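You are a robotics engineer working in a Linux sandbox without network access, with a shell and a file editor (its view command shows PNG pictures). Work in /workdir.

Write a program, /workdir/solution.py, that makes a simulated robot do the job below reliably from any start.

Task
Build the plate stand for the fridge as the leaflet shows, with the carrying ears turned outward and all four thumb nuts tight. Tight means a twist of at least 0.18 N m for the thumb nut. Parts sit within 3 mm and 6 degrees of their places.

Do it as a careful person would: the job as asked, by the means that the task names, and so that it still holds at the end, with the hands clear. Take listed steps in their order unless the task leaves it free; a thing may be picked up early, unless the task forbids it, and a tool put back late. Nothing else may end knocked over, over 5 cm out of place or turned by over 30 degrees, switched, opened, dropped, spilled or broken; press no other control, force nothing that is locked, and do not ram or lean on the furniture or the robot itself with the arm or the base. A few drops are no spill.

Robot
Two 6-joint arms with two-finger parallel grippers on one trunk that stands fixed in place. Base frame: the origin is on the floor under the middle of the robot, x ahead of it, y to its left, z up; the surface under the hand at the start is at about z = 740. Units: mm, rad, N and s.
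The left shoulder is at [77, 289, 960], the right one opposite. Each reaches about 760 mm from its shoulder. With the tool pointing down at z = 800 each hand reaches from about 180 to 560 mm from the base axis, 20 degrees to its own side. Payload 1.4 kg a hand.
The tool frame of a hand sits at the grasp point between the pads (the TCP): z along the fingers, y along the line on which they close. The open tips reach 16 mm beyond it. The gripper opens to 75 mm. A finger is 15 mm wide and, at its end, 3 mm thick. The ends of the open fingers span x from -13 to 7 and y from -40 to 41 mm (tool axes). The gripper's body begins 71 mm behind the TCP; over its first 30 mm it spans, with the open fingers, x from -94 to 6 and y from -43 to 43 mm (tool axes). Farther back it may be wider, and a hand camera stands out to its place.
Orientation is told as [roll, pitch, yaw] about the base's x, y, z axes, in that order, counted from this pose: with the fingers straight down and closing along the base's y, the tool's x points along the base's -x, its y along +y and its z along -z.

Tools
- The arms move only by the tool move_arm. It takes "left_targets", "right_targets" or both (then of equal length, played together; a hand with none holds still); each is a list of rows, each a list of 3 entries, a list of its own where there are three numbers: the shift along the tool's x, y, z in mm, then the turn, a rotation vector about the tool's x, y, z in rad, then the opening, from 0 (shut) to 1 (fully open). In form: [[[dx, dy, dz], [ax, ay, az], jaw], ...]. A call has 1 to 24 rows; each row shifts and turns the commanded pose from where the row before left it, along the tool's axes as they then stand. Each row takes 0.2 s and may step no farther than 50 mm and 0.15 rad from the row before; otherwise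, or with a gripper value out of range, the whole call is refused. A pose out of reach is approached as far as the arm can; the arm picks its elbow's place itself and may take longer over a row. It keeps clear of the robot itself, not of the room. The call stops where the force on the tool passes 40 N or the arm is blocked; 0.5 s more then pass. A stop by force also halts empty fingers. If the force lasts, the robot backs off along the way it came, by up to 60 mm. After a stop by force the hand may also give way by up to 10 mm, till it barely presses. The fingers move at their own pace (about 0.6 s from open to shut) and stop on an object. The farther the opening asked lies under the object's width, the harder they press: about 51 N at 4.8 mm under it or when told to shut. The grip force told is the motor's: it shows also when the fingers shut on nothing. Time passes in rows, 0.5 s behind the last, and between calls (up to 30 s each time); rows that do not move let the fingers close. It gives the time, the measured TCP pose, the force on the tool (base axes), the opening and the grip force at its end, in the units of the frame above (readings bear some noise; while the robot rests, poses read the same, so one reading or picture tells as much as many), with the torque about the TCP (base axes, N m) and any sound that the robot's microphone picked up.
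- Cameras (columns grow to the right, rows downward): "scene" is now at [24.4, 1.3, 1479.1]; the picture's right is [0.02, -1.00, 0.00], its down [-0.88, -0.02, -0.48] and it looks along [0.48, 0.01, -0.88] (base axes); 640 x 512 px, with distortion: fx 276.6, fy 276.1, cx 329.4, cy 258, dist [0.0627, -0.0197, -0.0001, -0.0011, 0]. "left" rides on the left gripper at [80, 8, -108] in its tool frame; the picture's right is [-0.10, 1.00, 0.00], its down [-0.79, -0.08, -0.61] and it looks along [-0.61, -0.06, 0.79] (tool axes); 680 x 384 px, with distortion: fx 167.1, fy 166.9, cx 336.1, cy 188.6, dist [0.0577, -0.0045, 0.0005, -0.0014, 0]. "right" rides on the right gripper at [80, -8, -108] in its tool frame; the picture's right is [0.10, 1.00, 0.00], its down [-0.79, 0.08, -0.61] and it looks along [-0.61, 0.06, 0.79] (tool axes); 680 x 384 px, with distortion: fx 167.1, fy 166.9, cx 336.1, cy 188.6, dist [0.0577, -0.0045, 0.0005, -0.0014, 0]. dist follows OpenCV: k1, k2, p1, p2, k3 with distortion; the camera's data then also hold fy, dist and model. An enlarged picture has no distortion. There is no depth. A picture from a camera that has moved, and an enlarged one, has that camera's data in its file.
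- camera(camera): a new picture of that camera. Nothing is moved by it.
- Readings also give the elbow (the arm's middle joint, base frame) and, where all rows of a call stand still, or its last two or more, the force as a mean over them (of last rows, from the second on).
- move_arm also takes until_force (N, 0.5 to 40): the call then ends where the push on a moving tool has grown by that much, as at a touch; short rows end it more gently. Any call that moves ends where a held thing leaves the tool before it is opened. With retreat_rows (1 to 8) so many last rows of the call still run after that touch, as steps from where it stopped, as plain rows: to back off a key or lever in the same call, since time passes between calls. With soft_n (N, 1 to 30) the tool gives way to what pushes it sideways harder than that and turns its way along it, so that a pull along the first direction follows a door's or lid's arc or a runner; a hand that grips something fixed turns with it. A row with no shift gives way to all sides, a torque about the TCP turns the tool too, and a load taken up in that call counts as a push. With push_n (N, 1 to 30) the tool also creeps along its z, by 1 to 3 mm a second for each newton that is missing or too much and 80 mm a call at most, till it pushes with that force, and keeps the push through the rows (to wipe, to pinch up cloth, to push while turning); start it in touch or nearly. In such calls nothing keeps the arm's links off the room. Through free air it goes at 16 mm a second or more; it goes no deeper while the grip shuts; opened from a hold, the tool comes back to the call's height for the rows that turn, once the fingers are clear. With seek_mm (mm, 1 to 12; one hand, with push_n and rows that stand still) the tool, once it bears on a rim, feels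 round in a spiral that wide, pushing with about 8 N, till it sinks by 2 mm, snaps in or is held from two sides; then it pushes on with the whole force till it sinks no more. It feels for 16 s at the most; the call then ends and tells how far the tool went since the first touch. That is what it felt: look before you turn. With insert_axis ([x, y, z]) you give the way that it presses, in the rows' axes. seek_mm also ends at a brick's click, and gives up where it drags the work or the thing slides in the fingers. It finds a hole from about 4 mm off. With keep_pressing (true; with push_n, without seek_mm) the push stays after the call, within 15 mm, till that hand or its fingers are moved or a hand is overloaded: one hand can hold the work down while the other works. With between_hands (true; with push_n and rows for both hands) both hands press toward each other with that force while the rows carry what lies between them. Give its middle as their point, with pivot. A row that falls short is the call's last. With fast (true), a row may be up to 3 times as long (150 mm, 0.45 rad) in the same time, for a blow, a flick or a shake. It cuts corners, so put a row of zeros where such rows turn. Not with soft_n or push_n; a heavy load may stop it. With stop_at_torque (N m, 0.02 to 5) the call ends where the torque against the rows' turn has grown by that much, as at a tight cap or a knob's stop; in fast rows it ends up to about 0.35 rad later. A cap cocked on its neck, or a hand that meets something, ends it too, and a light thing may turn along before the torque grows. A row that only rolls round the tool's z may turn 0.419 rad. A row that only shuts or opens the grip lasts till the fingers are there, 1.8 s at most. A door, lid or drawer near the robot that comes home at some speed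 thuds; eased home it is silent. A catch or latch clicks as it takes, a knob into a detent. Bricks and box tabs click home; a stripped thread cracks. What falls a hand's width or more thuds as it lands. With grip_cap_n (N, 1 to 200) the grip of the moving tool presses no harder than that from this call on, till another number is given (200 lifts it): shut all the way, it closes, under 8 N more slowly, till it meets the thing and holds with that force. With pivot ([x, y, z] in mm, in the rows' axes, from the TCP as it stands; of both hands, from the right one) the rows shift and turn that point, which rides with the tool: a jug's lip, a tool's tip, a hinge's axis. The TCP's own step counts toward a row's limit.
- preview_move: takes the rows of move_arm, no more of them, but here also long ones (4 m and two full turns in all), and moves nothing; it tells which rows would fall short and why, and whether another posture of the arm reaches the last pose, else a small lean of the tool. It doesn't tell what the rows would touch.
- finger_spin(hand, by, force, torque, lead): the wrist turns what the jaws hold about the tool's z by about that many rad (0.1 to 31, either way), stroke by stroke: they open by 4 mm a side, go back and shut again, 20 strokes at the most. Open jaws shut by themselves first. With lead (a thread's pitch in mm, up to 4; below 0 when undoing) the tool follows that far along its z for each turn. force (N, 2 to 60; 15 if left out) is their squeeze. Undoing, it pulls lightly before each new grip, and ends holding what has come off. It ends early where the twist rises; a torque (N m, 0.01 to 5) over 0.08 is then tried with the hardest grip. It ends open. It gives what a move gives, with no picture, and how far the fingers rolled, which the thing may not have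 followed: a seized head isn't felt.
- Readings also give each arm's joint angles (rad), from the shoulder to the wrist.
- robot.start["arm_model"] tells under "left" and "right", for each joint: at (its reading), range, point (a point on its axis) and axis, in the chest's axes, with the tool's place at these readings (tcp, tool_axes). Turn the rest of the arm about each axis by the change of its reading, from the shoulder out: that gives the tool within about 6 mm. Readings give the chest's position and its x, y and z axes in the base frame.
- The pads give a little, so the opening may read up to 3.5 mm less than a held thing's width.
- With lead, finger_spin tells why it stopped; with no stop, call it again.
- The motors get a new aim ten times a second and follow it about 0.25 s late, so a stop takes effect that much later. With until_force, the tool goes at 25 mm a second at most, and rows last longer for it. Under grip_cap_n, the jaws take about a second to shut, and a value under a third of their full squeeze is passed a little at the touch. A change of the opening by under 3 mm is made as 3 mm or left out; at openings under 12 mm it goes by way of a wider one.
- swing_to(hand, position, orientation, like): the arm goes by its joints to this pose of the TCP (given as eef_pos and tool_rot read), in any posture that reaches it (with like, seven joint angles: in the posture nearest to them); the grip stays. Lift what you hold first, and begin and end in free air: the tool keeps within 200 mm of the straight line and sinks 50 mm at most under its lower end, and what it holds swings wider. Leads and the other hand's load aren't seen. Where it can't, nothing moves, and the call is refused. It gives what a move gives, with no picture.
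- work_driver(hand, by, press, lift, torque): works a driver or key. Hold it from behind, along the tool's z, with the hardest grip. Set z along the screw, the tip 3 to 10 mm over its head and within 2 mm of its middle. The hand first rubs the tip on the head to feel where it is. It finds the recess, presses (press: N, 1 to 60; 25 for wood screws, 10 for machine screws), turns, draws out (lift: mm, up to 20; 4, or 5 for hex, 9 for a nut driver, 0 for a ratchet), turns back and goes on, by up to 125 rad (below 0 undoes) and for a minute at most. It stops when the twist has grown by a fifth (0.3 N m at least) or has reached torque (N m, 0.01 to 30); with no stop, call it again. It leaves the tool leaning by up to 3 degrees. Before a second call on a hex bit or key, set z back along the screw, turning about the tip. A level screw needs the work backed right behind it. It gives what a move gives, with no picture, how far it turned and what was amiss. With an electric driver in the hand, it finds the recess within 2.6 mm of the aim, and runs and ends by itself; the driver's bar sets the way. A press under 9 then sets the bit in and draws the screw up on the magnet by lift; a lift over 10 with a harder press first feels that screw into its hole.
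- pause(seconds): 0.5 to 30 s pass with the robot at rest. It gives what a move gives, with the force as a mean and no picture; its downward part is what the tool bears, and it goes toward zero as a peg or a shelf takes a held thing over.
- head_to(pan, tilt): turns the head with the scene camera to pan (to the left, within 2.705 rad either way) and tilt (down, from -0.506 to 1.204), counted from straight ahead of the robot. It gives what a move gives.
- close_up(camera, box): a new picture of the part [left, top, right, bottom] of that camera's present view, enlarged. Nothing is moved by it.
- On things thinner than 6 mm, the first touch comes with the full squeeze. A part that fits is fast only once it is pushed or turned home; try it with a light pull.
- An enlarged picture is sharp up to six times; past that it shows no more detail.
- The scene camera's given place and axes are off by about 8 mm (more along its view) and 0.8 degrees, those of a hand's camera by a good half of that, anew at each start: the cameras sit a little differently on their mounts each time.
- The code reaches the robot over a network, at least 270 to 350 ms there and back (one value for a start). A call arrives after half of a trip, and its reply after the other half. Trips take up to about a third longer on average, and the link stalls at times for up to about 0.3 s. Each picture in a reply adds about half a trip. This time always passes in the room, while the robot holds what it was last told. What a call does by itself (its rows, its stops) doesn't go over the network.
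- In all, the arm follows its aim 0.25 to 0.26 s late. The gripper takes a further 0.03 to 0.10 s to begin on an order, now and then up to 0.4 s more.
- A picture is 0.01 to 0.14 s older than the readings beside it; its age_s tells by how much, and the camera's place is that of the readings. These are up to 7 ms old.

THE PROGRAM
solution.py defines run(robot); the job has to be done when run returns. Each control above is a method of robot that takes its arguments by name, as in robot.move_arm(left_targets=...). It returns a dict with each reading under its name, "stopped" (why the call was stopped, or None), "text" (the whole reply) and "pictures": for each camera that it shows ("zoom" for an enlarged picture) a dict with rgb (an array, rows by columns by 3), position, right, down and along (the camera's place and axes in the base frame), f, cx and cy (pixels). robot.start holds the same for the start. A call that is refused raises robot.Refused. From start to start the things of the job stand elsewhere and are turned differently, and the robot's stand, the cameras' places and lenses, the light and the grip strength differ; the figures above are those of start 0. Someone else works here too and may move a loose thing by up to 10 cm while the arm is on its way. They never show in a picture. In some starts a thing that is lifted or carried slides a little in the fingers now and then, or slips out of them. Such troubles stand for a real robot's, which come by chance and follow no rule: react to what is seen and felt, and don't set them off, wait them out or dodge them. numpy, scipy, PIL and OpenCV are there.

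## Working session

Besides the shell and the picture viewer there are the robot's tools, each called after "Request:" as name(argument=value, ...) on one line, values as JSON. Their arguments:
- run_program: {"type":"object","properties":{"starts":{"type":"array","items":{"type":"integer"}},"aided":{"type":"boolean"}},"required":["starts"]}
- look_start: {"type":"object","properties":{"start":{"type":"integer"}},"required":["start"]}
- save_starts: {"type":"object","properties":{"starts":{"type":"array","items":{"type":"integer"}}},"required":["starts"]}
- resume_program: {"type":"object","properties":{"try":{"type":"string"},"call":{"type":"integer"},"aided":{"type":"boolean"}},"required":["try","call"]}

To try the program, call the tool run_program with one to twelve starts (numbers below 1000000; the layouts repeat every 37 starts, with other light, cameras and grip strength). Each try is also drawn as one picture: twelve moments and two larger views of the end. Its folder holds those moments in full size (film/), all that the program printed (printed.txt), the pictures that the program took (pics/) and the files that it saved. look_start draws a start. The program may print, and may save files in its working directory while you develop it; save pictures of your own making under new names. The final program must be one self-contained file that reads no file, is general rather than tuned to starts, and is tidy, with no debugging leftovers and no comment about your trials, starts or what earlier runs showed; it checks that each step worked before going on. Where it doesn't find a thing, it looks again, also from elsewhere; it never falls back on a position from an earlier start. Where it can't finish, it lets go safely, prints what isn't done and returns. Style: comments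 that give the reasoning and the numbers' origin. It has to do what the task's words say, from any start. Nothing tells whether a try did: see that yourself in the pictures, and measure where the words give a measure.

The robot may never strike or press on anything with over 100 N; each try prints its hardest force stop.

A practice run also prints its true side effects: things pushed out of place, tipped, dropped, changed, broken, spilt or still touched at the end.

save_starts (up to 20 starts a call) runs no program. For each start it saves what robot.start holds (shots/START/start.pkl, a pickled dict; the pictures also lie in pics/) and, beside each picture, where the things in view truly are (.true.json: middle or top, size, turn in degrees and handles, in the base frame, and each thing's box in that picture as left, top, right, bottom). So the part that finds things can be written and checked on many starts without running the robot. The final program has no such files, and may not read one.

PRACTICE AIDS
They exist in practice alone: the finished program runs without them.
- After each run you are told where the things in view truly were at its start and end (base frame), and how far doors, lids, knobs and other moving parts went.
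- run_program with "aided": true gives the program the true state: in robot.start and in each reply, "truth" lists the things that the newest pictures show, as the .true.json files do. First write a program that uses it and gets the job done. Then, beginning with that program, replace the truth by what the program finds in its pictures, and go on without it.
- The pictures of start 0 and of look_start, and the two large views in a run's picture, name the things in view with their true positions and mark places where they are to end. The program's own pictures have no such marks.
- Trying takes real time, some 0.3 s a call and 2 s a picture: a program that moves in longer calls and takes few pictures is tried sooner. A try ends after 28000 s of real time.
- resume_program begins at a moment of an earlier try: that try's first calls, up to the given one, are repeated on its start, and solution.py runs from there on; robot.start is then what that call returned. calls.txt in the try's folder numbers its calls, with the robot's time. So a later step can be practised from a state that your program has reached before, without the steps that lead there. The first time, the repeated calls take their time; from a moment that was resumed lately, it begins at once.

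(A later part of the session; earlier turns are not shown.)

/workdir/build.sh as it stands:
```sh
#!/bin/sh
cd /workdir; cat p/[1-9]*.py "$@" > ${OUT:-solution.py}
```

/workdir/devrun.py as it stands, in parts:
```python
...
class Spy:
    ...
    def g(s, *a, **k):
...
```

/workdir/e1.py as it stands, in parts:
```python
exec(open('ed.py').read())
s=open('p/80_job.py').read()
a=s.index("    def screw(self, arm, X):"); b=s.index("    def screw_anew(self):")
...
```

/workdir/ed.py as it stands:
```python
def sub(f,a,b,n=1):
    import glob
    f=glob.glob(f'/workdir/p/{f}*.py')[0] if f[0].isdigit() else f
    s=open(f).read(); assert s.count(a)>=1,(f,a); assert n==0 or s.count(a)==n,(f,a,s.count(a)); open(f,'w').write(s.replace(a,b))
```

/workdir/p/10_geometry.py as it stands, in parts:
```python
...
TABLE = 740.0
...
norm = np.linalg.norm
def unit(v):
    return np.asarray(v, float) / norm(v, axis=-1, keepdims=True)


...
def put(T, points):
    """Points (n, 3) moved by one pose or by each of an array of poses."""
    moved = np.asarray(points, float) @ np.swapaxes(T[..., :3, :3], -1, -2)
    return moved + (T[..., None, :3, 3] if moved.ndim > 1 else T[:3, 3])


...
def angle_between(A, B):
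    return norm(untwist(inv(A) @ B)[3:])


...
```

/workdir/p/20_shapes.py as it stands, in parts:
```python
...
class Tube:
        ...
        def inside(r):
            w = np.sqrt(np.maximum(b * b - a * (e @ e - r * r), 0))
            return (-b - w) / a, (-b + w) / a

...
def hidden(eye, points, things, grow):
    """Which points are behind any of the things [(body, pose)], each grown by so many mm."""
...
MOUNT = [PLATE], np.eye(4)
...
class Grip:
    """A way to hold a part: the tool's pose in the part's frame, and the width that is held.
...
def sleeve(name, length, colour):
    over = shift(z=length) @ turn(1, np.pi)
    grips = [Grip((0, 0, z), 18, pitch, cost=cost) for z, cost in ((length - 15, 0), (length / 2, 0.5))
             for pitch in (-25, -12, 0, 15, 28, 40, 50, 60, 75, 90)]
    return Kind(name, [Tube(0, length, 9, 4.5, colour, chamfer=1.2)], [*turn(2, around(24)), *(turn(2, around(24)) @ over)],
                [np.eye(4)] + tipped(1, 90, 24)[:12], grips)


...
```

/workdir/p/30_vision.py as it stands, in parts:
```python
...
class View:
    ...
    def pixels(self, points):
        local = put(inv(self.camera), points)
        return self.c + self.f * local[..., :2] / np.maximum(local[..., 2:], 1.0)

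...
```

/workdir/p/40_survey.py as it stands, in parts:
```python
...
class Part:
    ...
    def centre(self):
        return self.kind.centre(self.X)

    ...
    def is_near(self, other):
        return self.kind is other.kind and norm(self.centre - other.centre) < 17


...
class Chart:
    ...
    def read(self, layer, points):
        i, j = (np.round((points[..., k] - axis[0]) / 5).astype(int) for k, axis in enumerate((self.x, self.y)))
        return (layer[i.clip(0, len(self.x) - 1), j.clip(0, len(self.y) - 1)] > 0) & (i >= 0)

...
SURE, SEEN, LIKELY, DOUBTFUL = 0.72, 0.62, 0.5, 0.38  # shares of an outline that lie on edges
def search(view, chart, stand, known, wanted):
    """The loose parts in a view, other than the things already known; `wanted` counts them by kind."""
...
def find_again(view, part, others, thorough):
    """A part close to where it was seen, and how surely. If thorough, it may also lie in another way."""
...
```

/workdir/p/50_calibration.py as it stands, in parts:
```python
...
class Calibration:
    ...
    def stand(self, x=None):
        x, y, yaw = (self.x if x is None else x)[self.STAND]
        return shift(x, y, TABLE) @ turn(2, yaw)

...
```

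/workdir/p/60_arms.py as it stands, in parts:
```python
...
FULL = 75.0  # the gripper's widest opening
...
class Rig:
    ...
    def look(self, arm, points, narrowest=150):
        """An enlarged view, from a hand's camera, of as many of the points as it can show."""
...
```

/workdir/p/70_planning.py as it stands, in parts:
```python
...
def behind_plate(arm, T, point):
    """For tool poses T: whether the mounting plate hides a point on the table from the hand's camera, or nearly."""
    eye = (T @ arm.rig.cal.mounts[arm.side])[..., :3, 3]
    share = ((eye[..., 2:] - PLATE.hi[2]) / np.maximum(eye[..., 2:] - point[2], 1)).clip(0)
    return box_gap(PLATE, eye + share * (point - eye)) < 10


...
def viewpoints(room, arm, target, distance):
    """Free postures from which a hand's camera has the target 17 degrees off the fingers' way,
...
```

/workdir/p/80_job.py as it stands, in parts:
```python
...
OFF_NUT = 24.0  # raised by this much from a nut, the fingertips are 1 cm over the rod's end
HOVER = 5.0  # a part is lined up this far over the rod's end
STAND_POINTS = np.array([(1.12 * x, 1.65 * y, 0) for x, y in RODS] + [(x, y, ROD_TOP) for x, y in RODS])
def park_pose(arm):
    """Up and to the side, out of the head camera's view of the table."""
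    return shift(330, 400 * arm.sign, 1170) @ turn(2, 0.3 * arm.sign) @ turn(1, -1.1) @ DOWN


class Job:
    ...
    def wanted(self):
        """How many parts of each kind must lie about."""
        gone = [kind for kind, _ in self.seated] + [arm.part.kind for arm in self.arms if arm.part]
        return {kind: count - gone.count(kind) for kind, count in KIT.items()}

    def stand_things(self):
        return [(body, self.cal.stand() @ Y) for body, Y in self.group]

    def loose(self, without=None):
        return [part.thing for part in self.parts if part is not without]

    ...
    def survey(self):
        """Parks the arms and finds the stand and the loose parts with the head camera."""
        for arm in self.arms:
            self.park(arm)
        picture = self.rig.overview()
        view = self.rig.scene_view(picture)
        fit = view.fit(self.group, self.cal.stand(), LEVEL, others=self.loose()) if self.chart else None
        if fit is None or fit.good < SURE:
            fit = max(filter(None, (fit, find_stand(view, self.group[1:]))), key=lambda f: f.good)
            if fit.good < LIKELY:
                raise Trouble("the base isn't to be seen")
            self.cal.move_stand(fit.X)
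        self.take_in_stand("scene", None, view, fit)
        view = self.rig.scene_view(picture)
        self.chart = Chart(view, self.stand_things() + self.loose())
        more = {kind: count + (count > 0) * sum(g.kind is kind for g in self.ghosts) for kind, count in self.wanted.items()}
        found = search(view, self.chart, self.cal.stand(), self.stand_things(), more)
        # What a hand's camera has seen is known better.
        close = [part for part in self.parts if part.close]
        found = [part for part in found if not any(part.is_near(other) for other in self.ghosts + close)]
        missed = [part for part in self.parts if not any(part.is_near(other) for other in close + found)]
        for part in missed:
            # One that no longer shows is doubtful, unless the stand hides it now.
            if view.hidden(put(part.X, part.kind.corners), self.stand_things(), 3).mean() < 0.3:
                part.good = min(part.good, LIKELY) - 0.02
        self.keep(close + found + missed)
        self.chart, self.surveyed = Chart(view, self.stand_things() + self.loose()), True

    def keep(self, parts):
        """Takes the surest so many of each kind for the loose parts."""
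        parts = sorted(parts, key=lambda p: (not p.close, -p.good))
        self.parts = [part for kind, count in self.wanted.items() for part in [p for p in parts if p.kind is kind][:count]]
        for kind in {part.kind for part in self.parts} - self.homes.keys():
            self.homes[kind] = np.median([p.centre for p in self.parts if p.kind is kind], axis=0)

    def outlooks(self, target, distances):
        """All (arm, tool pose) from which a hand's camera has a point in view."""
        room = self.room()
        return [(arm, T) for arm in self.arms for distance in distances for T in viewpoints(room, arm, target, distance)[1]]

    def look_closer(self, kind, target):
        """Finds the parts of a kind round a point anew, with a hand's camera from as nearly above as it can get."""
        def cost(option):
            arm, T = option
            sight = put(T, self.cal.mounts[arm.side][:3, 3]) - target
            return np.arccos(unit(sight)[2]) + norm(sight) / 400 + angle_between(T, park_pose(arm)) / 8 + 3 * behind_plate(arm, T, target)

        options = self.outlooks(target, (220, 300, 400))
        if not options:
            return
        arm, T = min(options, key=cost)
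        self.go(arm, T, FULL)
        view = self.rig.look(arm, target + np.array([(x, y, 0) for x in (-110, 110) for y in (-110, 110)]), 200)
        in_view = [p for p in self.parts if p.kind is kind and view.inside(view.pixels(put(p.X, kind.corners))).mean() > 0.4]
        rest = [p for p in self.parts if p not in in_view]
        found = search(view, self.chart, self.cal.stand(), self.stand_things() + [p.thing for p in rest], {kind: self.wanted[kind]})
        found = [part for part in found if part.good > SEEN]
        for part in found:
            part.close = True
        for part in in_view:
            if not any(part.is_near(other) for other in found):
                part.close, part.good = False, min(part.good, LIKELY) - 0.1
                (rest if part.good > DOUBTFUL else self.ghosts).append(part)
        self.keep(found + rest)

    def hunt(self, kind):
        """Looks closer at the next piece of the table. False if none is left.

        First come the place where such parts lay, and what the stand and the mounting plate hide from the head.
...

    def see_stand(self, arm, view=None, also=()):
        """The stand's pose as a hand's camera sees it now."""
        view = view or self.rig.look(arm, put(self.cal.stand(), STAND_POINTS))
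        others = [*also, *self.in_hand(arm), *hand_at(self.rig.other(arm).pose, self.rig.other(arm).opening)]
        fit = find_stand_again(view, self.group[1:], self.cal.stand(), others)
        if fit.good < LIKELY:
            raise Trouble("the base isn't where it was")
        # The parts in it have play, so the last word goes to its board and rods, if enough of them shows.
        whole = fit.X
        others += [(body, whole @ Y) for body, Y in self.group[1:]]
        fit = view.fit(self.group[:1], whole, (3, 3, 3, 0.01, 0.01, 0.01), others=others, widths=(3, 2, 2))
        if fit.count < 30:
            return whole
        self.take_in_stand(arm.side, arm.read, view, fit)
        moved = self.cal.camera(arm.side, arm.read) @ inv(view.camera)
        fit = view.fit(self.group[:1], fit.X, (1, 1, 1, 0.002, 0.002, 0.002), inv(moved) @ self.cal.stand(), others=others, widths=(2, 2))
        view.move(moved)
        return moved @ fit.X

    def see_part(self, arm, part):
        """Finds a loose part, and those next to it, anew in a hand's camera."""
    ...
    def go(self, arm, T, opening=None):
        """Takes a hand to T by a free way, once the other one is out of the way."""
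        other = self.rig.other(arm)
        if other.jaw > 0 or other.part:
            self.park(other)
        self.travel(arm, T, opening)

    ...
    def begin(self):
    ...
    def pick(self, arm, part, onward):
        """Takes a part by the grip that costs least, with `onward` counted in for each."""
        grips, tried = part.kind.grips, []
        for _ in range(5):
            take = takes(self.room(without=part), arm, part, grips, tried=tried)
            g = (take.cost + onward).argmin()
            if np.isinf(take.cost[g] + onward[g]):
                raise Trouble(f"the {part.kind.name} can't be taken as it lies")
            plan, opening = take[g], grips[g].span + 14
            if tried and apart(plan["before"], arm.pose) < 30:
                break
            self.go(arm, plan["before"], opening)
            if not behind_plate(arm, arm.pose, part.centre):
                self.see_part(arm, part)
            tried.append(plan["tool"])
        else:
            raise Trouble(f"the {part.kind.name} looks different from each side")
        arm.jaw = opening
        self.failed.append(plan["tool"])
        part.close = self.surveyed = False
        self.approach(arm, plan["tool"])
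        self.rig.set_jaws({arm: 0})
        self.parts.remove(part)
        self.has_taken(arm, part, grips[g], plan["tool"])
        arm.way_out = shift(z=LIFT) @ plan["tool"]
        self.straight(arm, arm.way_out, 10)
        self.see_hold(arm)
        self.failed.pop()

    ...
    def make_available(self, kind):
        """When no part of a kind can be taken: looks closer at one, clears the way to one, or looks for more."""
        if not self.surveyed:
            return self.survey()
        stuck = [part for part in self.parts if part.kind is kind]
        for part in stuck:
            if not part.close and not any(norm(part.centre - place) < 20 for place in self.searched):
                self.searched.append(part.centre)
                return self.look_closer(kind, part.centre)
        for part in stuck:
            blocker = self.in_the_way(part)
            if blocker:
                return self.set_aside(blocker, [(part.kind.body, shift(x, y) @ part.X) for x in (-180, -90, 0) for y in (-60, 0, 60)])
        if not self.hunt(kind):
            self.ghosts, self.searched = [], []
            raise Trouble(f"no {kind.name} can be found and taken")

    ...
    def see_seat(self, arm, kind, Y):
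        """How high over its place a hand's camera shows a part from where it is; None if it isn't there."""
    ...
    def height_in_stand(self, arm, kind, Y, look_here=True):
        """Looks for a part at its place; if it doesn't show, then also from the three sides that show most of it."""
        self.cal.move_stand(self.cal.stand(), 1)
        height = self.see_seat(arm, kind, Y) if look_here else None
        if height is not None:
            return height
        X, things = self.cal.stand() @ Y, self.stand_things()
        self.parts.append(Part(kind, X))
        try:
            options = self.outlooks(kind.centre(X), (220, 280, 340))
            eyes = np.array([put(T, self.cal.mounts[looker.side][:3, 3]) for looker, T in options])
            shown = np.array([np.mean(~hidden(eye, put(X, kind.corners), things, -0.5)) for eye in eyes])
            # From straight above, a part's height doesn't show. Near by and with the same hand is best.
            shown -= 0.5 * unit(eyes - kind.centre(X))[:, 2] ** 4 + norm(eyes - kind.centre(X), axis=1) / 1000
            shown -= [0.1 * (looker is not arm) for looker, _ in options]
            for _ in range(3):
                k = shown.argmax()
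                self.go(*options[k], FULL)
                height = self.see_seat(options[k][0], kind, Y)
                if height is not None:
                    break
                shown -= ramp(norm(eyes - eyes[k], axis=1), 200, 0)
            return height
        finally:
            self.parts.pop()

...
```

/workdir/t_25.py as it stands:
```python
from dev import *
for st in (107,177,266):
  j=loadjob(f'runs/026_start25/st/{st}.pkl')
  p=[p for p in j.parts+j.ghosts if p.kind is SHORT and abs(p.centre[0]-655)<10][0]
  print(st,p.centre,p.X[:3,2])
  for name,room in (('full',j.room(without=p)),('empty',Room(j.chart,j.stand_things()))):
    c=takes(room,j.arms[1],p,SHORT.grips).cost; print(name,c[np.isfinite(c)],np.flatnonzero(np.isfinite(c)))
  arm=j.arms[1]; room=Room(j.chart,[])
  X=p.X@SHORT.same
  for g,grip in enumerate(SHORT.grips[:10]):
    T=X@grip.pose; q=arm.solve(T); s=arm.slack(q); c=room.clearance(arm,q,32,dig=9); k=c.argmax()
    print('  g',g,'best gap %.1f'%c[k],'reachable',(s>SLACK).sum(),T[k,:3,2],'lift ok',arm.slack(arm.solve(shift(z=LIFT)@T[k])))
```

```bash
cd /workdir; export OMP_NUM_THREADS=1; python3 - <<'E'
exec(open('ed.py').read())
sub('20','''             for pitch in (-25, -12, 0, 15, 28, 40, 50, 60, 75, 90)]
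''','''             for pitch in (-25, -12, 0, 15, 28, 40, 50, 60, 75, 90)]
    # One that lies far off, end on, is only reached with the fingers pointing outward.
    grips += [Grip((0, 0, length - 12), 18, pitch, final=False) for pitch in (-42, -55, -70)]
''')
s=open('p/80_job.py').read()
a=s.index('        more = {kind: count + (count > 0)'); b=s.index('        missed = [part for part in self.parts if not any')
s=s[:a]+'''        more = {kind: count + (count > 0) * sum(g.kind is kind for g in self.ghosts) for kind, count in self.wanted.items()}
        found = search(view, self.chart, self.cal.stand(), self.stand_things(), more)
        for part in found:
            part.good -= STRIKE * sum(map(part.is_near, self.ghosts))
        # What a hand's camera has seen is known better.
        close = [part for part in self.parts if part.close]
        found = [part for part in found if not any(map(part.is_near, close))]
'''+s[b:]
a=s.index('    def keep(self, parts):'); b=s.index('    def see_stand(self')
s=s[:a]+'''    def keep(self, parts):
        """Takes the surest so many of each kind for the loose parts."""
        parts = sorted((p for p in parts if p.good > DOUBTFUL), key=lambda p: (not p.close, -p.good))
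        self.parts = [part for kind, count in self.wanted.items() for part in [p for p in parts if p.kind is kind][:count]]
        for kind in {part.kind for part in self.parts} - self.homes.keys():
            self.homes[kind] = np.median([p.centre for p in self.parts if p.kind is kind], axis=0)

    def outlooks(self, target, distances):
        """All (arm, tool pose, camera's place) from which a hand's camera has a point in view."""
        room = self.room()
        return [(arm, T, put(T, self.cal.mounts[arm.side][:3, 3]))
                for arm in self.arms for distance in distances for T in viewpoints(room, arm, target, distance)[1]]

    def look_closer(self, kind, target):
        """Finds the parts of a kind round a point anew, with a hand's camera from as nearly above as it can get."""
        square = np.array([(x, y, 0) for x in (-1, 0, 1) for y in (-1, 0, 1)])
        screens = [MOUNT, *self.stand_things(), *(p.thing for p in self.parts if norm(p.centre - target) > 20)]

        def cost(option):
            arm, T, eye = option
            return np.arccos(unit(eye - target)[2]) + norm(eye - target) / 400 + angle_between(T, park_pose(arm)) / 8 \\
                + 3 * hidden(eye, target + 15 * square, screens, 3).mean()

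        options = self.outlooks(target, (220, 300, 400))
        if not options:
            return
        arm, T, _ = min(options, key=cost)
        self.go(arm, T, FULL)
        view = self.rig.look(arm, target + 110 * square, 200)
        for part in (p for p in self.parts if p.kind is kind):
            corners, others = put(part.X, kind.corners), [MOUNT, *self.stand_things(), *self.loose(part)]
            if np.mean(view.inside(view.pixels(corners)) & ~view.hidden(corners, others + view.screens, 3)) > 0.6:
                X, good = find_again(view, part, others, thorough=True)
                if good > SEEN:
                    part.X, part.good, part.close = X, max(good, part.good), True
                elif not part.close:
                    part.good -= STRIKE
                    self.ghosts.append(part)
        known = [p for p in self.parts if p.kind is not kind or p.close or p.good > SURE]
        lacking = self.wanted[kind] - sum(p.kind is kind for p in known)
        found = search(view, self.chart, self.cal.stand(), self.stand_things() + [p.thing for p in known], {kind: lacking})
        found = [Part(kind, p.X, p.good, close=True) for p in found if p.good > SEEN and not any(map(p.is_near, known))]
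        self.keep(found + [p for p in self.parts if not any(map(p.is_near, found))])

    def hunt(self, kind):
        """Looks closer at the table, piece by piece, till a new part of a kind shows. False if none does.

        First come the place where such parts lay, and what the stand and the mounting plate hide from the head.
        """
        targets = np.array([(x, y, TABLE) for x in (200, 345, 495, 660) for y in np.arange(-480, 481, 160)])
        home = self.homes.get(kind, self.cal.stand()[:3, 3])
        likely = np.array([self.cal.stand()[:3, 3] + (120, 0, 0), home, (170, home[1], TABLE)])
        known = list(self.parts)
        for target in targets[norm(targets[:, None] - likely, axis=2).min(1).argsort()]:
            if not any(norm(target - place) < 5 for place in self.searched):
                self.searched.append(target)
                self.look_closer(kind, target)
                if any(part not in known for part in self.parts):
                    return True
        return False

'''+s[b:]
open('p/80_job.py','w').write(s)
sub('80','''        missed = [part for part in self.parts if not any(part.is_near(other) for other in close + found)]''','''        missed = [part for part in self.parts if not any(map(part.is_near, close + found))]''')
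sub('80','''HOVER = 5.0''','''STRIKE = 0.3  # what a sighting loses in sureness for each closer look that doesn't bear it out
HOVER = 5.0''')
sub('80','''            if not behind_plate(arm, arm.pose, part.centre):
                self.see_part(arm, part)
            tried.append(plan["tool"])
''','''            self.failed.append(plan["tool"])
            if not behind_plate(arm, arm.pose, part.centre):
                self.see_part(arm, part)
            tried.append(self.failed.pop())
''')
sub('80','''        if not self.hunt(kind):
            self.ghosts, self.searched = [], []
''','''        if sum(part.close for part in stuck) == self.wanted[kind] or not self.hunt(kind):
            self.ghosts, self.searched = [], []
            for part in stuck:
                part.close = False
''')
sub('80','''            options = self.outlooks(kind.centre(X), (220, 280, 340))
            eyes = np.array([put(T, self.cal.mounts[looker.side][:3, 3]) for looker, T in options])
''','''            lookers, poses, eyes = zip(*self.outlooks(kind.centre(X), (220, 280, 340)))
            eyes = np.array(eyes)
''')
sub('80','[0.1 * (looker is not arm) for looker, _ in options]','[0.1 * (looker is not arm) for looker in lookers]')
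sub('80','''                self.go(*options[k], FULL)
                height = self.see_seat(options[k][0], kind, Y)
''','''                self.go(lookers[k], poses[k], FULL)
                height = self.see_seat(lookers[k], kind, Y)
''')
E
cat > exp6.py <<'E'


def experiment(start):
    def build(job):
        job.begin(); job.survey()
    Job.build = build
E
./build.sh devrun.py exp6.py; python3 t_25.py | grep -v "  g"
```

```text
107 [ 656.35 -197.84  749.22] [ 0.99 -0.14  0.01]
full [] []
empty [1.49 4.5 ] [21 22]
177 [ 656.52 -199.54  750.24] [ 0.98 -0.17  0.06]
full [5.5] [22]
empty [1.49 3.97] [21 22]
266 [ 656.52 -199.54  750.24] [ 0.98 -0.17  0.06]
full [8.28 3.97] [21 22]
empty [1.49 3.97] [21 22]
```

Request:
run_program(starts=[63,64,65,66,67,68,69,70,71,72,73])

```text
start 63: the program ran to its end; ended at 13 s after 8 calls; force stops 0; side effects: none; picture: runs/027_start63/film.png
truly, at the start (base frame, mm): plate stand base middle [454.0, 80.0, 836.0], turned -78.0 degrees; plate ring middle [359.0, -223.0, 755.0], turned 93.0 degrees; plate bar middle [375.0, 396.0, 762.0], turned -89.0 degrees; plate bar middle [429.0, 397.0, 762.0], turned -89.0 degrees; plate bar middle [483.0, 398.0, 762.0], turned -89.0 degrees; plate bar middle [602.0, 430.0, 746.0], turned -97.0 degrees; carrying ear middle [288.0, 468.0, 764.0], turned -89.0 degrees; carrying ear middle [290.0, 324.0, 764.0], turned -89.0 degrees; short sleeve middle [538.0, -98.0, 769.0], turned -48.0 degrees; long sleeve middle [535.0, -149.0, 787.0], turned -90.0 degrees; short sleeve middle [650.0, -214.0, 769.0], turned 96.0 degrees; long sleeve middle [535.0, -203.0, 787.0], turned -90.0 degrees; short sleeve middle [720.0, -231.0, 769.0], turned 39.0 degrees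; long sleeve middle [535.0, -257.0, 787.0], turned -90.0 degrees; short sleeve middle [636.0, -282.0, 769.0], turned -156.0 degrees; long sleeve middle [535.0, -311.0, 787.0], turned -90.0 degrees
truly, at the end (base frame, mm): plate stand base middle [454.0, 80.0, 836.0], turned -78.0 degrees; plate ring middle [359.0, -223.0, 755.0], turned 93.0 degrees; plate bar middle [375.0, 396.0, 762.0], turned -89.0 degrees; plate bar middle [429.0, 397.0, 762.0], turned -89.0 degrees; plate bar middle [483.0, 398.0, 762.0], turned -89.0 degrees; plate bar middle [602.0, 430.0, 746.0], turned -97.0 degrees; carrying ear middle [288.0, 468.0, 764.0], turned -89.0 degrees; carrying ear middle [290.0, 324.0, 764.0], turned -89.0 degrees; short sleeve middle [538.0, -98.0, 769.0], turned -48.0 degrees; long sleeve middle [535.0, -149.0, 787.0], turned -90.0 degrees; short sleeve middle [650.0, -214.0, 769.0], turned 96.0 degrees; long sleeve middle [535.0, -203.0, 787.0], turned -90.0 degrees; short sleeve middle [720.0, -231.0, 769.0], turned 39.0 degrees; long sleeve middle [535.0, -257.0, 787.0], turned -90.0 degrees; short sleeve middle [636.0, -282.0, 769.0], turned -156.0 degrees; long sleeve middle [535.0, -311.0, 787.0], turned -90.0 degrees

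start 64: the program ran to its end; ended at 14 s after 8 calls; force stops 0; side effects: none; picture: runs/027_start64/film.png
truly, at the start (base frame, mm): plate stand base middle [363.0, -6.0, 836.0], turned -94.0 degrees; plate ring middle [234.0, -370.0, 755.0], turned -96.0 degrees; plate bar middle [366.0, 343.0, 762.0], turned -87.0 degrees; plate bar middle [419.0, 346.0, 762.0], turned -87.0 degrees; plate bar middle [473.0, 349.0, 762.0], turned -87.0 degrees; plate bar middle [589.0, 382.0, 756.0], turned -56.0 degrees; carrying ear middle [262.0, 426.0, 764.0], turned -100.0 degrees; carrying ear middle [284.0, 266.0, 764.0], turned -87.0 degrees; short sleeve middle [547.0, -137.0, 769.0], turned 155.0 degrees; long sleeve middle [485.0, -199.0, 787.0], turned -90.0 degrees; short sleeve middle [525.0, -193.0, 769.0], turned -93.0 degrees; long sleeve middle [485.0, -253.0, 787.0], turned -90.0 degrees; short sleeve middle [452.0, -290.0, 777.0], turned -172.0 degrees; long sleeve middle [485.0, -307.0, 787.0], turned -90.0 degrees; short sleeve middle [595.0, -275.0, 769.0], turned 67.0 degrees; long sleeve middle [485.0, -361.0, 787.0], turned -90.0 degrees
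truly, at the end (base frame, mm): plate stand base middle [363.0, -6.0, 836.0], turned -94.0 degrees; plate ring middle [234.0, -370.0, 755.0], turned -96.0 degrees; plate bar middle [366.0, 343.0, 762.0], turned -87.0 degrees; plate bar middle [419.0, 346.0, 762.0], turned -87.0 degrees; plate bar middle [473.0, 349.0, 762.0], turned -87.0 degrees; plate bar middle [589.0, 382.0, 756.0], turned -56.0 degrees; carrying ear middle [262.0, 426.0, 764.0], turned -100.0 degrees; carrying ear middle [284.0, 266.0, 764.0], turned -87.0 degrees; short sleeve middle [547.0, -137.0, 769.0], turned 155.0 degrees; long sleeve middle [485.0, -199.0, 787.0], turned -90.0 degrees; short sleeve middle [525.0, -193.0, 769.0], turned -93.0 degrees; long sleeve middle [485.0, -253.0, 787.0], turned -90.0 degrees; short sleeve middle [452.0, -290.0, 777.0], turned -172.0 degrees; long sleeve middle [485.0, -307.0, 787.0], turned -90.0 degrees; short sleeve middle [595.0, -275.0, 769.0], turned 67.0 degrees; long sleeve middle [485.0, -361.0, 787.0], turned -90.0 degrees

start 65: the program ran to its end; ended at 13 s after 8 calls; force stops 0; side effects: none; picture: runs/027_start65/film.png
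truly, at the start (base frame, mm): plate stand base middle [425.0, 69.0, 836.0], turned -88.0 degrees; plate ring middle [301.0, -291.0, 755.0], turned -104.0 degrees; plate bar middle [378.0, 385.0, 762.0], turned -90.0 degrees; plate bar middle [432.0, 385.0, 762.0], turned -90.0 degrees; plate bar middle [486.0, 385.0, 762.0], turned -90.0 degrees; plate bar middle [595.0, 422.0, 754.0], turned -116.0 degrees; carrying ear middle [292.0, 457.0, 764.0], turned -90.0 degrees; carrying ear middle [277.0, 236.0, 756.0], turned -58.0 degrees; short sleeve middle [611.0, -129.0, 769.0], turned 83.0 degrees; long sleeve middle [535.0, -149.0, 787.0], turned -90.0 degrees; short sleeve middle [570.0, -88.0, 769.0], turned -78.0 degrees; long sleeve middle [535.0, -203.0, 787.0], turned -90.0 degrees; short sleeve middle [668.0, -303.0, 769.0], turned 67.0 degrees; long sleeve middle [535.0, -257.0, 787.0], turned -90.0 degrees; short sleeve middle [565.0, -40.0, 769.0], turned -1.0 degrees; long sleeve middle [535.0, -311.0, 787.0], turned -90.0 degrees
truly, at the end (base frame, mm): plate stand base middle [425.0, 69.0, 836.0], turned -88.0 degrees; plate ring middle [301.0, -291.0, 755.0], turned -104.0 degrees; plate bar middle [378.0, 385.0, 762.0], turned -90.0 degrees; plate bar middle [432.0, 385.0, 762.0], turned -90.0 degrees; plate bar middle [486.0, 385.0, 762.0], turned -90.0 degrees; plate bar middle [595.0, 422.0, 754.0], turned -116.0 degrees; carrying ear middle [292.0, 457.0, 764.0], turned -90.0 degrees; carrying ear middle [277.0, 236.0, 756.0], turned -58.0 degrees; short sleeve middle [611.0, -129.0, 769.0], turned 83.0 degrees; long sleeve middle [535.0, -149.0, 787.0], turned -90.0 degrees; short sleeve middle [570.0, -88.0, 769.0], turned -78.0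 degrees; long sleeve middle [535.0, -203.0, 787.0], turned -90.0 degrees; short sleeve middle [668.0, -303.0, 769.0], turned 67.0 degrees; long sleeve middle [535.0, -257.0, 787.0], turned -90.0 degrees; short sleeve middle [565.0, -40.0, 769.0], turned -1.0 degrees; long sleeve middle [535.0, -311.0, 787.0], turned -90.0 degrees

start 66: the program ran to its end; ended at 13 s after 8 calls; force stops 0; side effects: none; picture: runs/027_start66/film.png
truly, at the start (base frame, mm): plate stand base middle [364.0, 74.0, 836.0], turned 149.0 degrees; plate ring middle [255.0, -250.0, 755.0], turned -90.0 degrees; plate bar middle [328.0, 385.0, 762.0], turned -90.0 degrees; plate bar middle [382.0, 385.0, 762.0], turned -90.0 degrees; plate bar middle [461.0, 454.0, 761.0], turned -89.0 degrees; plate bar middle [575.0, 431.0, 746.0], turned -90.0 degrees; carrying ear middle [198.0, 461.0, 760.0], turned -79.0 degrees; carrying ear middle [190.0, 286.0, 756.0], turned -92.0 degrees; short sleeve middle [583.0, -183.0, 769.0], turned -85.0 degrees; long sleeve middle [485.0, -149.0, 787.0], turned -90.0 degrees; short sleeve middle [542.0, -105.0, 769.0], turned -102.0 degrees; long sleeve middle [485.0, -203.0, 787.0], turned -90.0 degrees; short sleeve middle [664.0, -191.0, 769.0], turned 149.0 degrees; long sleeve middle [485.0, -257.0, 787.0], turned -90.0 degrees; short sleeve middle [425.0, -311.0, 777.0], turned -90.0 degrees; long sleeve middle [485.0, -311.0, 787.0], turned -90.0 degrees
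truly, at the end (base frame, mm): plate stand base middle [364.0, 74.0, 836.0], turned 149.0 degrees; plate ring middle [255.0, -250.0, 755.0], turned -90.0 degrees; plate bar middle [328.0, 385.0, 762.0], turned -90.0 degrees; plate bar middle [382.0, 385.0, 762.0], turned -90.0 degrees; plate bar middle [461.0, 454.0, 761.0], turned -89.0 degrees; plate bar middle [575.0, 431.0, 746.0], turned -90.0 degrees; carrying ear middle [198.0, 461.0, 760.0], turned -79.0 degrees; carrying ear middle [190.0, 286.0, 756.0], turned -92.0 degrees; short sleeve middle [583.0, -183.0, 769.0], turned -85.0 degrees; long sleeve middle [485.0, -149.0, 787.0], turned -90.0 degrees; short sleeve middle [542.0, -105.0, 769.0], turned -102.0 degrees; long sleeve middle [485.0, -203.0, 787.0], turned -90.0 degrees; short sleeve middle [664.0, -191.0, 769.0], turned 149.0 degrees; long sleeve middle [485.0, -257.0, 787.0], turned -90.0 degrees; short sleeve middle [425.0, -311.0, 777.0], turned -90.0 degrees; long sleeve middle [485.0, -311.0, 787.0], turned -90.0 degrees

start 67: the program ran to its end; ended at 13 s after 8 calls; force stops 0; side effects: none; picture: runs/027_start67/film.png
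truly, at the start (base frame, mm): plate stand base middle [406.0, 67.0, 836.0], turned -23.0 degrees; plate ring middle [281.0, -200.0, 755.0], turned -91.0 degrees; plate bar middle [385.0, 395.0, 762.0], turned -88.0 degrees; plate bar middle [439.0, 398.0, 762.0], turned -88.0 degrees; plate bar middle [493.0, 400.0, 762.0], turned -88.0 degrees; plate bar middle [560.0, 393.0, 762.0], turned -99.0 degrees; carrying ear middle [286.0, 385.0, 760.0], turned 55.0 degrees; carrying ear middle [302.0, 258.0, 757.0], turned -32.0 degrees; short sleeve middle [609.0, -133.0, 769.0], turned -22.0 degrees; long sleeve middle [535.0, -149.0, 787.0], turned -90.0 degrees; short sleeve middle [482.0, -177.0, 777.0], turned 118.0 degrees; long sleeve middle [535.0, -203.0, 787.0], turned -90.0 degrees; short sleeve middle [617.0, -251.0, 769.0], turned 174.0 degrees; long sleeve middle [535.0, -257.0, 787.0], turned -90.0 degrees; short sleeve middle [626.0, -292.0, 769.0], turned -115.0 degrees; long sleeve middle [535.0, -311.0, 787.0], turned -90.0 degrees
truly, at the end (base frame, mm): plate stand base middle [406.0, 67.0, 836.0], turned -23.0 degrees; plate ring middle [281.0, -200.0, 755.0], turned -91.0 degrees; plate bar middle [385.0, 395.0, 762.0], turned -88.0 degrees; plate bar middle [439.0, 398.0, 762.0], turned -88.0 degrees; plate bar middle [493.0, 400.0, 762.0], turned -88.0 degrees; plate bar middle [560.0, 393.0, 762.0], turned -99.0 degrees; carrying ear middle [286.0, 385.0, 760.0], turned 55.0 degrees; carrying ear middle [302.0, 258.0, 757.0], turned -32.0 degrees; short sleeve middle [609.0, -133.0, 769.0], turned -22.0 degrees; long sleeve middle [535.0, -149.0, 787.0], turned -90.0 degrees; short sleeve middle [482.0, -177.0, 777.0], turned 118.0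 degrees; long sleeve middle [535.0, -203.0, 787.0], turned -90.0 degrees; short sleeve middle [617.0, -251.0, 769.0], turned 174.0 degrees; long sleeve middle [535.0, -257.0, 787.0], turned -90.0 degrees; short sleeve middle [626.0, -292.0, 769.0], turned -115.0 degrees; long sleeve middle [535.0, -311.0, 787.0], turned -90.0 degrees

start 68: the program ran to its end; ended at 14 s after 8 calls; force stops 0; side effects: none; picture: runs/027_start68/film.png
truly, at the start (base frame, mm): plate stand base middle [409.0, 34.0, 836.0], turned -83.0 degrees; plate ring middle [237.0, -234.0, 755.0], turned -13.0 degrees; plate bar middle [353.0, 364.0, 762.0], turned -79.0 degrees; plate bar middle [406.0, 374.0, 762.0], turned -79.0 degrees; plate bar middle [459.0, 385.0, 762.0], turned -79.0 degrees; plate bar middle [512.0, 396.0, 762.0], turned -79.0 degrees; carrying ear middle [223.0, 389.0, 762.0], turned 100.0 degrees; carrying ear middle [290.0, 239.0, 763.0], turned 154.0 degrees; short sleeve middle [609.0, -235.0, 769.0], turned -55.0 degrees; long sleeve middle [485.0, -199.0, 787.0], turned -90.0 degrees; short sleeve middle [540.0, -112.0, 769.0], turned 68.0 degrees; long sleeve middle [485.0, -253.0, 787.0], turned -90.0 degrees; short sleeve middle [590.0, -278.0, 769.0], turned 98.0 degrees; long sleeve middle [485.0, -307.0, 787.0], turned -90.0 degrees; short sleeve middle [449.0, -349.0, 777.0], turned 135.0 degrees; long sleeve middle [485.0, -361.0, 787.0], turned -90.0 degrees
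truly, at the end (base frame, mm): plate stand base middle [409.0, 34.0, 836.0], turned -83.0 degrees; plate ring middle [237.0, -234.0, 755.0], turned -13.0 degrees; plate bar middle [353.0, 364.0, 762.0], turned -79.0 degrees; plate bar middle [406.0, 374.0, 762.0], turned -79.0 degrees; plate bar middle [459.0, 385.0, 762.0], turned -79.0 degrees; plate bar middle [512.0, 396.0, 762.0], turned -79.0 degrees; carrying ear middle [223.0, 389.0, 762.0], turned 100.0 degrees; carrying ear middle [290.0, 239.0, 763.0], turned 154.0 degrees; short sleeve middle [609.0, -235.0, 769.0], turned -55.0 degrees; long sleeve middle [485.0, -199.0, 787.0], turned -90.0 degrees; short sleeve middle [540.0, -112.0, 769.0], turned 68.0 degrees; long sleeve middle [485.0, -253.0, 787.0], turned -90.0 degrees; short sleeve middle [590.0, -278.0, 769.0], turned 98.0 degrees; long sleeve middle [485.0, -307.0, 787.0], turned -90.0 degrees; short sleeve middle [449.0, -349.0, 777.0], turned 135.0 degrees; long sleeve middle [485.0, -361.0, 787.0], turned -90.0 degrees

start 69: the program ran to its end; ended at 13 s after 8 calls; force stops 0; side effects: none; picture: runs/027_start69/film.png
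truly, at the start (base frame, mm): plate stand base middle [501.0, 31.0, 836.0], turned -89.0 degrees; plate ring middle [355.0, -300.0, 755.0], turned -90.0 degrees; plate bar middle [428.0, 335.0, 762.0], turned -90.0 degrees; plate bar middle [496.0, 427.0, 762.0], turned -91.0 degrees; plate bar middle [536.0, 335.0, 762.0], turned -90.0 degrees; plate bar middle [590.0, 335.0, 762.0], turned -90.0 degrees; carrying ear middle [331.0, 325.0, 761.0], turned 117.0 degrees; carrying ear middle [365.0, 183.0, 757.0], turned 86.0 degrees; short sleeve middle [649.0, -259.0, 769.0], turned 23.0 degrees; long sleeve middle [585.0, -199.0, 787.0], turned -90.0 degrees; short sleeve middle [522.0, -236.0, 777.0], turned -103.0 degrees; long sleeve middle [585.0, -253.0, 787.0], turned -90.0 degrees; short sleeve middle [684.0, -308.0, 769.0], turned 146.0 degrees; long sleeve middle [585.0, -307.0, 787.0], turned -90.0 degrees; short sleeve middle [532.0, -339.0, 777.0], turned 26.0 degrees; long sleeve middle [585.0, -361.0, 787.0], turned -90.0 degrees
truly, at the end (base frame, mm): plate stand base middle [501.0, 31.0, 836.0], turned -89.0 degrees; plate ring middle [355.0, -300.0, 755.0], turned -90.0 degrees; plate bar middle [428.0, 335.0, 762.0], turned -90.0 degrees; plate bar middle [496.0, 427.0, 762.0], turned -91.0 degrees; plate bar middle [536.0, 335.0, 762.0], turned -90.0 degrees; plate bar middle [590.0, 335.0, 762.0], turned -90.0 degrees; carrying ear middle [331.0, 325.0, 761.0], turned 117.0 degrees; carrying ear middle [365.0, 183.0, 757.0], turned 86.0 degrees; short sleeve middle [649.0, -259.0, 769.0], turned 23.0 degrees; long sleeve middle [585.0, -199.0, 787.0], turned -90.0 degrees; short sleeve middle [522.0, -236.0, 777.0], turned -103.0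 degrees; long sleeve middle [585.0, -253.0, 787.0], turned -90.0 degrees; short sleeve middle [684.0, -308.0, 769.0], turned 146.0 degrees; long sleeve middle [585.0, -307.0, 787.0], turned -90.0 degrees; short sleeve middle [532.0, -339.0, 777.0], turned 26.0 degrees; long sleeve middle [585.0, -361.0, 787.0], turned -90.0 degrees

start 70: the program ran to its end; ended at 13 s after 8 calls; force stops 0; side effects: none; picture: runs/027_start70/film.png
truly, at the start (base frame, mm): plate stand base middle [425.0, 104.0, 836.0], turned -2.0 degrees; plate ring middle [305.0, -200.0, 755.0], turned -90.0 degrees; plate bar middle [391.0, 444.0, 762.0], turned -91.0 degrees; plate bar middle [445.0, 443.0, 762.0], turned -91.0 degrees; plate bar middle [485.0, 508.0, 761.0], turned -92.0 degrees; plate bar middle [646.0, 470.0, 756.0], turned -29.0 degrees; carrying ear middle [305.0, 454.0, 764.0], turned 62.0 degrees; carrying ear middle [260.0, 284.0, 753.0], turned 83.0 degrees; short sleeve middle [596.0, 9.0, 769.0], turned -127.0 degrees; long sleeve middle [535.0, -99.0, 787.0], turned -90.0 degrees; short sleeve middle [519.0, -44.0, 769.0], turned 64.0 degrees; long sleeve middle [535.0, -153.0, 787.0], turned -90.0 degrees; short sleeve middle [678.0, -188.0, 769.0], turned -26.0 degrees; long sleeve middle [535.0, -207.0, 787.0], turned -90.0 degrees; short sleeve middle [636.0, -190.0, 769.0], turned 75.0 degrees; long sleeve middle [535.0, -261.0, 787.0], turned -90.0 degrees
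truly, at the end (base frame, mm): plate stand base middle [425.0, 104.0, 836.0], turned -2.0 degrees; plate ring middle [305.0, -200.0, 755.0], turned -90.0 degrees; plate bar middle [391.0, 444.0, 762.0], turned -91.0 degrees; plate bar middle [445.0, 443.0, 762.0], turned -91.0 degrees; plate bar middle [485.0, 508.0, 761.0], turned -92.0 degrees; plate bar middle [646.0, 470.0, 756.0], turned -29.0 degrees; carrying ear middle [305.0, 454.0, 764.0], turned 62.0 degrees; carrying ear middle [260.0, 284.0, 753.0], turned 83.0 degrees; short sleeve middle [596.0, 9.0, 769.0], turned -127.0 degrees; long sleeve middle [535.0, -99.0, 787.0], turned -90.0 degrees; short sleeve middle [519.0, -44.0, 769.0], turned 64.0 degrees; long sleeve middle [535.0, -153.0, 787.0], turned -90.0 degrees; short sleeve middle [678.0, -188.0, 769.0], turned -26.0 degrees; long sleeve middle [535.0, -207.0, 787.0], turned -90.0 degrees; short sleeve middle [636.0, -190.0, 769.0], turned 75.0 degrees; long sleeve middle [535.0, -261.0, 787.0], turned -90.0 degrees

start 71: the program ran to its end; ended at 13 s after 8 calls; force stops 0; side effects: none; picture: runs/027_start71/film.png
truly, at the start (base frame, mm): plate stand base middle [471.0, 29.0, 836.0], turned 141.0 degrees; plate ring middle [275.0, -338.0, 755.0], turned -93.0 degrees; plate bar middle [368.0, 362.0, 762.0], turned -85.0 degrees; plate bar middle [422.0, 367.0, 762.0], turned -85.0 degrees; plate bar middle [476.0, 372.0, 762.0], turned -85.0 degrees; plate bar middle [530.0, 377.0, 762.0], turned -85.0 degrees; carrying ear middle [276.0, 425.0, 764.0], turned -85.0 degrees; carrying ear middle [266.0, 208.0, 755.0], turned 99.0 degrees; short sleeve middle [600.0, -247.0, 769.0], turned -81.0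 degrees; long sleeve middle [535.0, -199.0, 787.0], turned -90.0 degrees; short sleeve middle [547.0, -144.0, 769.0], turned -81.0 degrees; long sleeve middle [535.0, -253.0, 787.0], turned -90.0 degrees; short sleeve middle [475.0, -307.0, 777.0], turned -90.0 degrees; long sleeve middle [535.0, -307.0, 787.0], turned -90.0 degrees; short sleeve middle [482.0, -275.0, 777.0], turned -94.0 degrees; long sleeve middle [535.0, -361.0, 787.0], turned -90.0 degrees
truly, at the end (base frame, mm): plate stand base middle [471.0, 29.0, 836.0], turned 141.0 degrees; plate ring middle [275.0, -338.0, 755.0], turned -93.0 degrees; plate bar middle [368.0, 362.0, 762.0], turned -85.0 degrees; plate bar middle [422.0, 367.0, 762.0], turned -85.0 degrees; plate bar middle [476.0, 372.0, 762.0], turned -85.0 degrees; plate bar middle [530.0, 377.0, 762.0], turned -85.0 degrees; carrying ear middle [276.0, 425.0, 764.0], turned -85.0 degrees; carrying ear middle [266.0, 208.0, 755.0], turned 99.0 degrees; short sleeve middle [600.0, -247.0, 769.0], turned -81.0 degrees; long sleeve middle [535.0, -199.0, 787.0], turned -90.0 degrees; short sleeve middle [547.0, -144.0, 769.0], turned -81.0 degrees; long sleeve middle [535.0, -253.0, 787.0], turned -90.0 degrees; short sleeve middle [475.0, -307.0, 777.0], turned -90.0 degrees; long sleeve middle [535.0, -307.0, 787.0], turned -90.0 degrees; short sleeve middle [482.0, -275.0, 777.0], turned -94.0 degrees; long sleeve middle [535.0, -361.0, 787.0], turned -90.0 degrees

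start 72: the program ran to its end; ended at 14 s after 8 calls; force stops 0; side effects: none; picture: runs/027_start72/film.png
truly, at the start (base frame, mm): plate stand base middle [409.0, 54.0, 836.0], turned -180.0 degrees; plate ring middle [363.0, -275.0, 755.0], turned 9.0 degrees; plate bar middle [423.0, 411.0, 762.0], turned 87.0 degrees; plate bar middle [487.0, 371.0, 762.0], turned -88.0 degrees; plate bar middle [541.0, 374.0, 762.0], turned -88.0 degrees; plate bar middle [623.0, 400.0, 757.0], turned -72.0 degrees; carrying ear middle [319.0, 441.0, 764.0], turned 125.0 degrees; carrying ear middle [332.0, 243.0, 760.0], turned -35.0 degrees; short sleeve middle [545.0, -172.0, 777.0], turned 24.0 degrees; long sleeve middle [583.0, -151.0, 787.0], turned -91.0 degrees; short sleeve middle [594.0, -79.0, 769.0], turned 16.0 degrees; long sleeve middle [583.0, -205.0, 787.0], turned -91.0 degrees; short sleeve middle [694.0, -230.0, 769.0], turned -69.0 degrees; long sleeve middle [582.0, -259.0, 787.0], turned -91.0 degrees; short sleeve middle [535.0, -252.0, 777.0], turned 11.0 degrees; long sleeve middle [582.0, -313.0, 787.0], turned -91.0 degrees
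truly, at the end (base frame, mm): plate stand base middle [409.0, 54.0, 836.0], turned -180.0 degrees; plate ring middle [363.0, -275.0, 755.0], turned 9.0 degrees; plate bar middle [423.0, 411.0, 762.0], turned 87.0 degrees; plate bar middle [487.0, 371.0, 762.0], turned -88.0 degrees; plate bar middle [541.0, 374.0, 762.0], turned -88.0 degrees; plate bar middle [623.0, 400.0, 757.0], turned -72.0 degrees; carrying ear middle [319.0, 441.0, 764.0], turned 125.0 degrees; carrying ear middle [332.0, 243.0, 760.0], turned -35.0 degrees; short sleeve middle [545.0, -172.0, 777.0], turned 24.0 degrees; long sleeve middle [583.0, -151.0, 787.0], turned -91.0 degrees; short sleeve middle [594.0, -79.0, 769.0], turned 16.0 degrees; long sleeve middle [583.0, -205.0, 787.0], turned -91.0 degrees; short sleeve middle [694.0, -230.0, 769.0], turned -69.0 degrees; long sleeve middle [582.0, -259.0, 787.0], turned -91.0 degrees; short sleeve middle [535.0, -252.0, 777.0], turned 11.0 degrees; long sleeve middle [582.0, -313.0, 787.0], turned -91.0 degrees

start 73: the program ran to its end; ended at 13 s after 8 calls; force stops 0; side effects: none; picture: runs/027_start73/film.png
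truly, at the start (base frame, mm): plate stand base middle [372.0, 82.0, 836.0], turned 44.0 degrees; plate ring middle [327.0, -249.0, 755.0], turned 21.0 degrees; plate bar middle [363.0, 417.0, 762.0], turned -94.0 degrees; plate bar middle [417.0, 413.0, 762.0], turned -94.0 degrees; plate bar middle [471.0, 409.0, 762.0], turned -94.0 degrees; plate bar middle [596.0, 460.0, 746.0], turned 88.0 degrees; carrying ear middle [265.0, 457.0, 762.0], turned 168.0 degrees; carrying ear middle [254.0, 342.0, 762.0], turned -17.0 degrees; short sleeve middle [598.0, -191.0, 769.0], turned -81.0 degrees; long sleeve middle [535.0, -149.0, 787.0], turned -90.0 degrees; short sleeve middle [474.0, -83.0, 748.0], turned 0.0 degrees; long sleeve middle [535.0, -203.0, 787.0], turned -90.0 degrees; short sleeve middle [500.0, -257.0, 777.0], turned -168.0 degrees; long sleeve middle [535.0, -257.0, 787.0], turned -90.0 degrees; short sleeve middle [625.0, -285.0, 769.0], turned 93.0 degrees; long sleeve middle [535.0, -311.0, 787.0], turned -90.0 degrees
truly, at the end (base frame, mm): plate stand base middle [372.0, 82.0, 836.0], turned 44.0 degrees; plate ring middle [327.0, -249.0, 755.0], turned 21.0 degrees; plate bar middle [363.0, 417.0, 762.0], turned -94.0 degrees; plate bar middle [417.0, 413.0, 762.0], turned -94.0 degrees; plate bar middle [471.0, 409.0, 762.0], turned -94.0 degrees; plate bar middle [596.0, 460.0, 746.0], turned 88.0 degrees; carrying ear middle [265.0, 457.0, 762.0], turned 168.0 degrees; carrying ear middle [254.0, 342.0, 762.0], turned -17.0 degrees; short sleeve middle [598.0, -191.0, 769.0], turned -81.0 degrees; long sleeve middle [535.0, -149.0, 787.0], turned -90.0 degrees; short sleeve middle [474.0, -83.0, 748.0], turned 0.0 degrees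; long sleeve middle [535.0, -203.0, 787.0], turned -90.0 degrees; short sleeve middle [500.0, -257.0, 777.0], turned -168.0 degrees; long sleeve middle [535.0, -257.0, 787.0], turned -90.0 degrees; short sleeve middle [625.0, -285.0, 769.0], turned 93.0 degrees; long sleeve middle [535.0, -311.0, 787.0], turned -90.0 degrees
```

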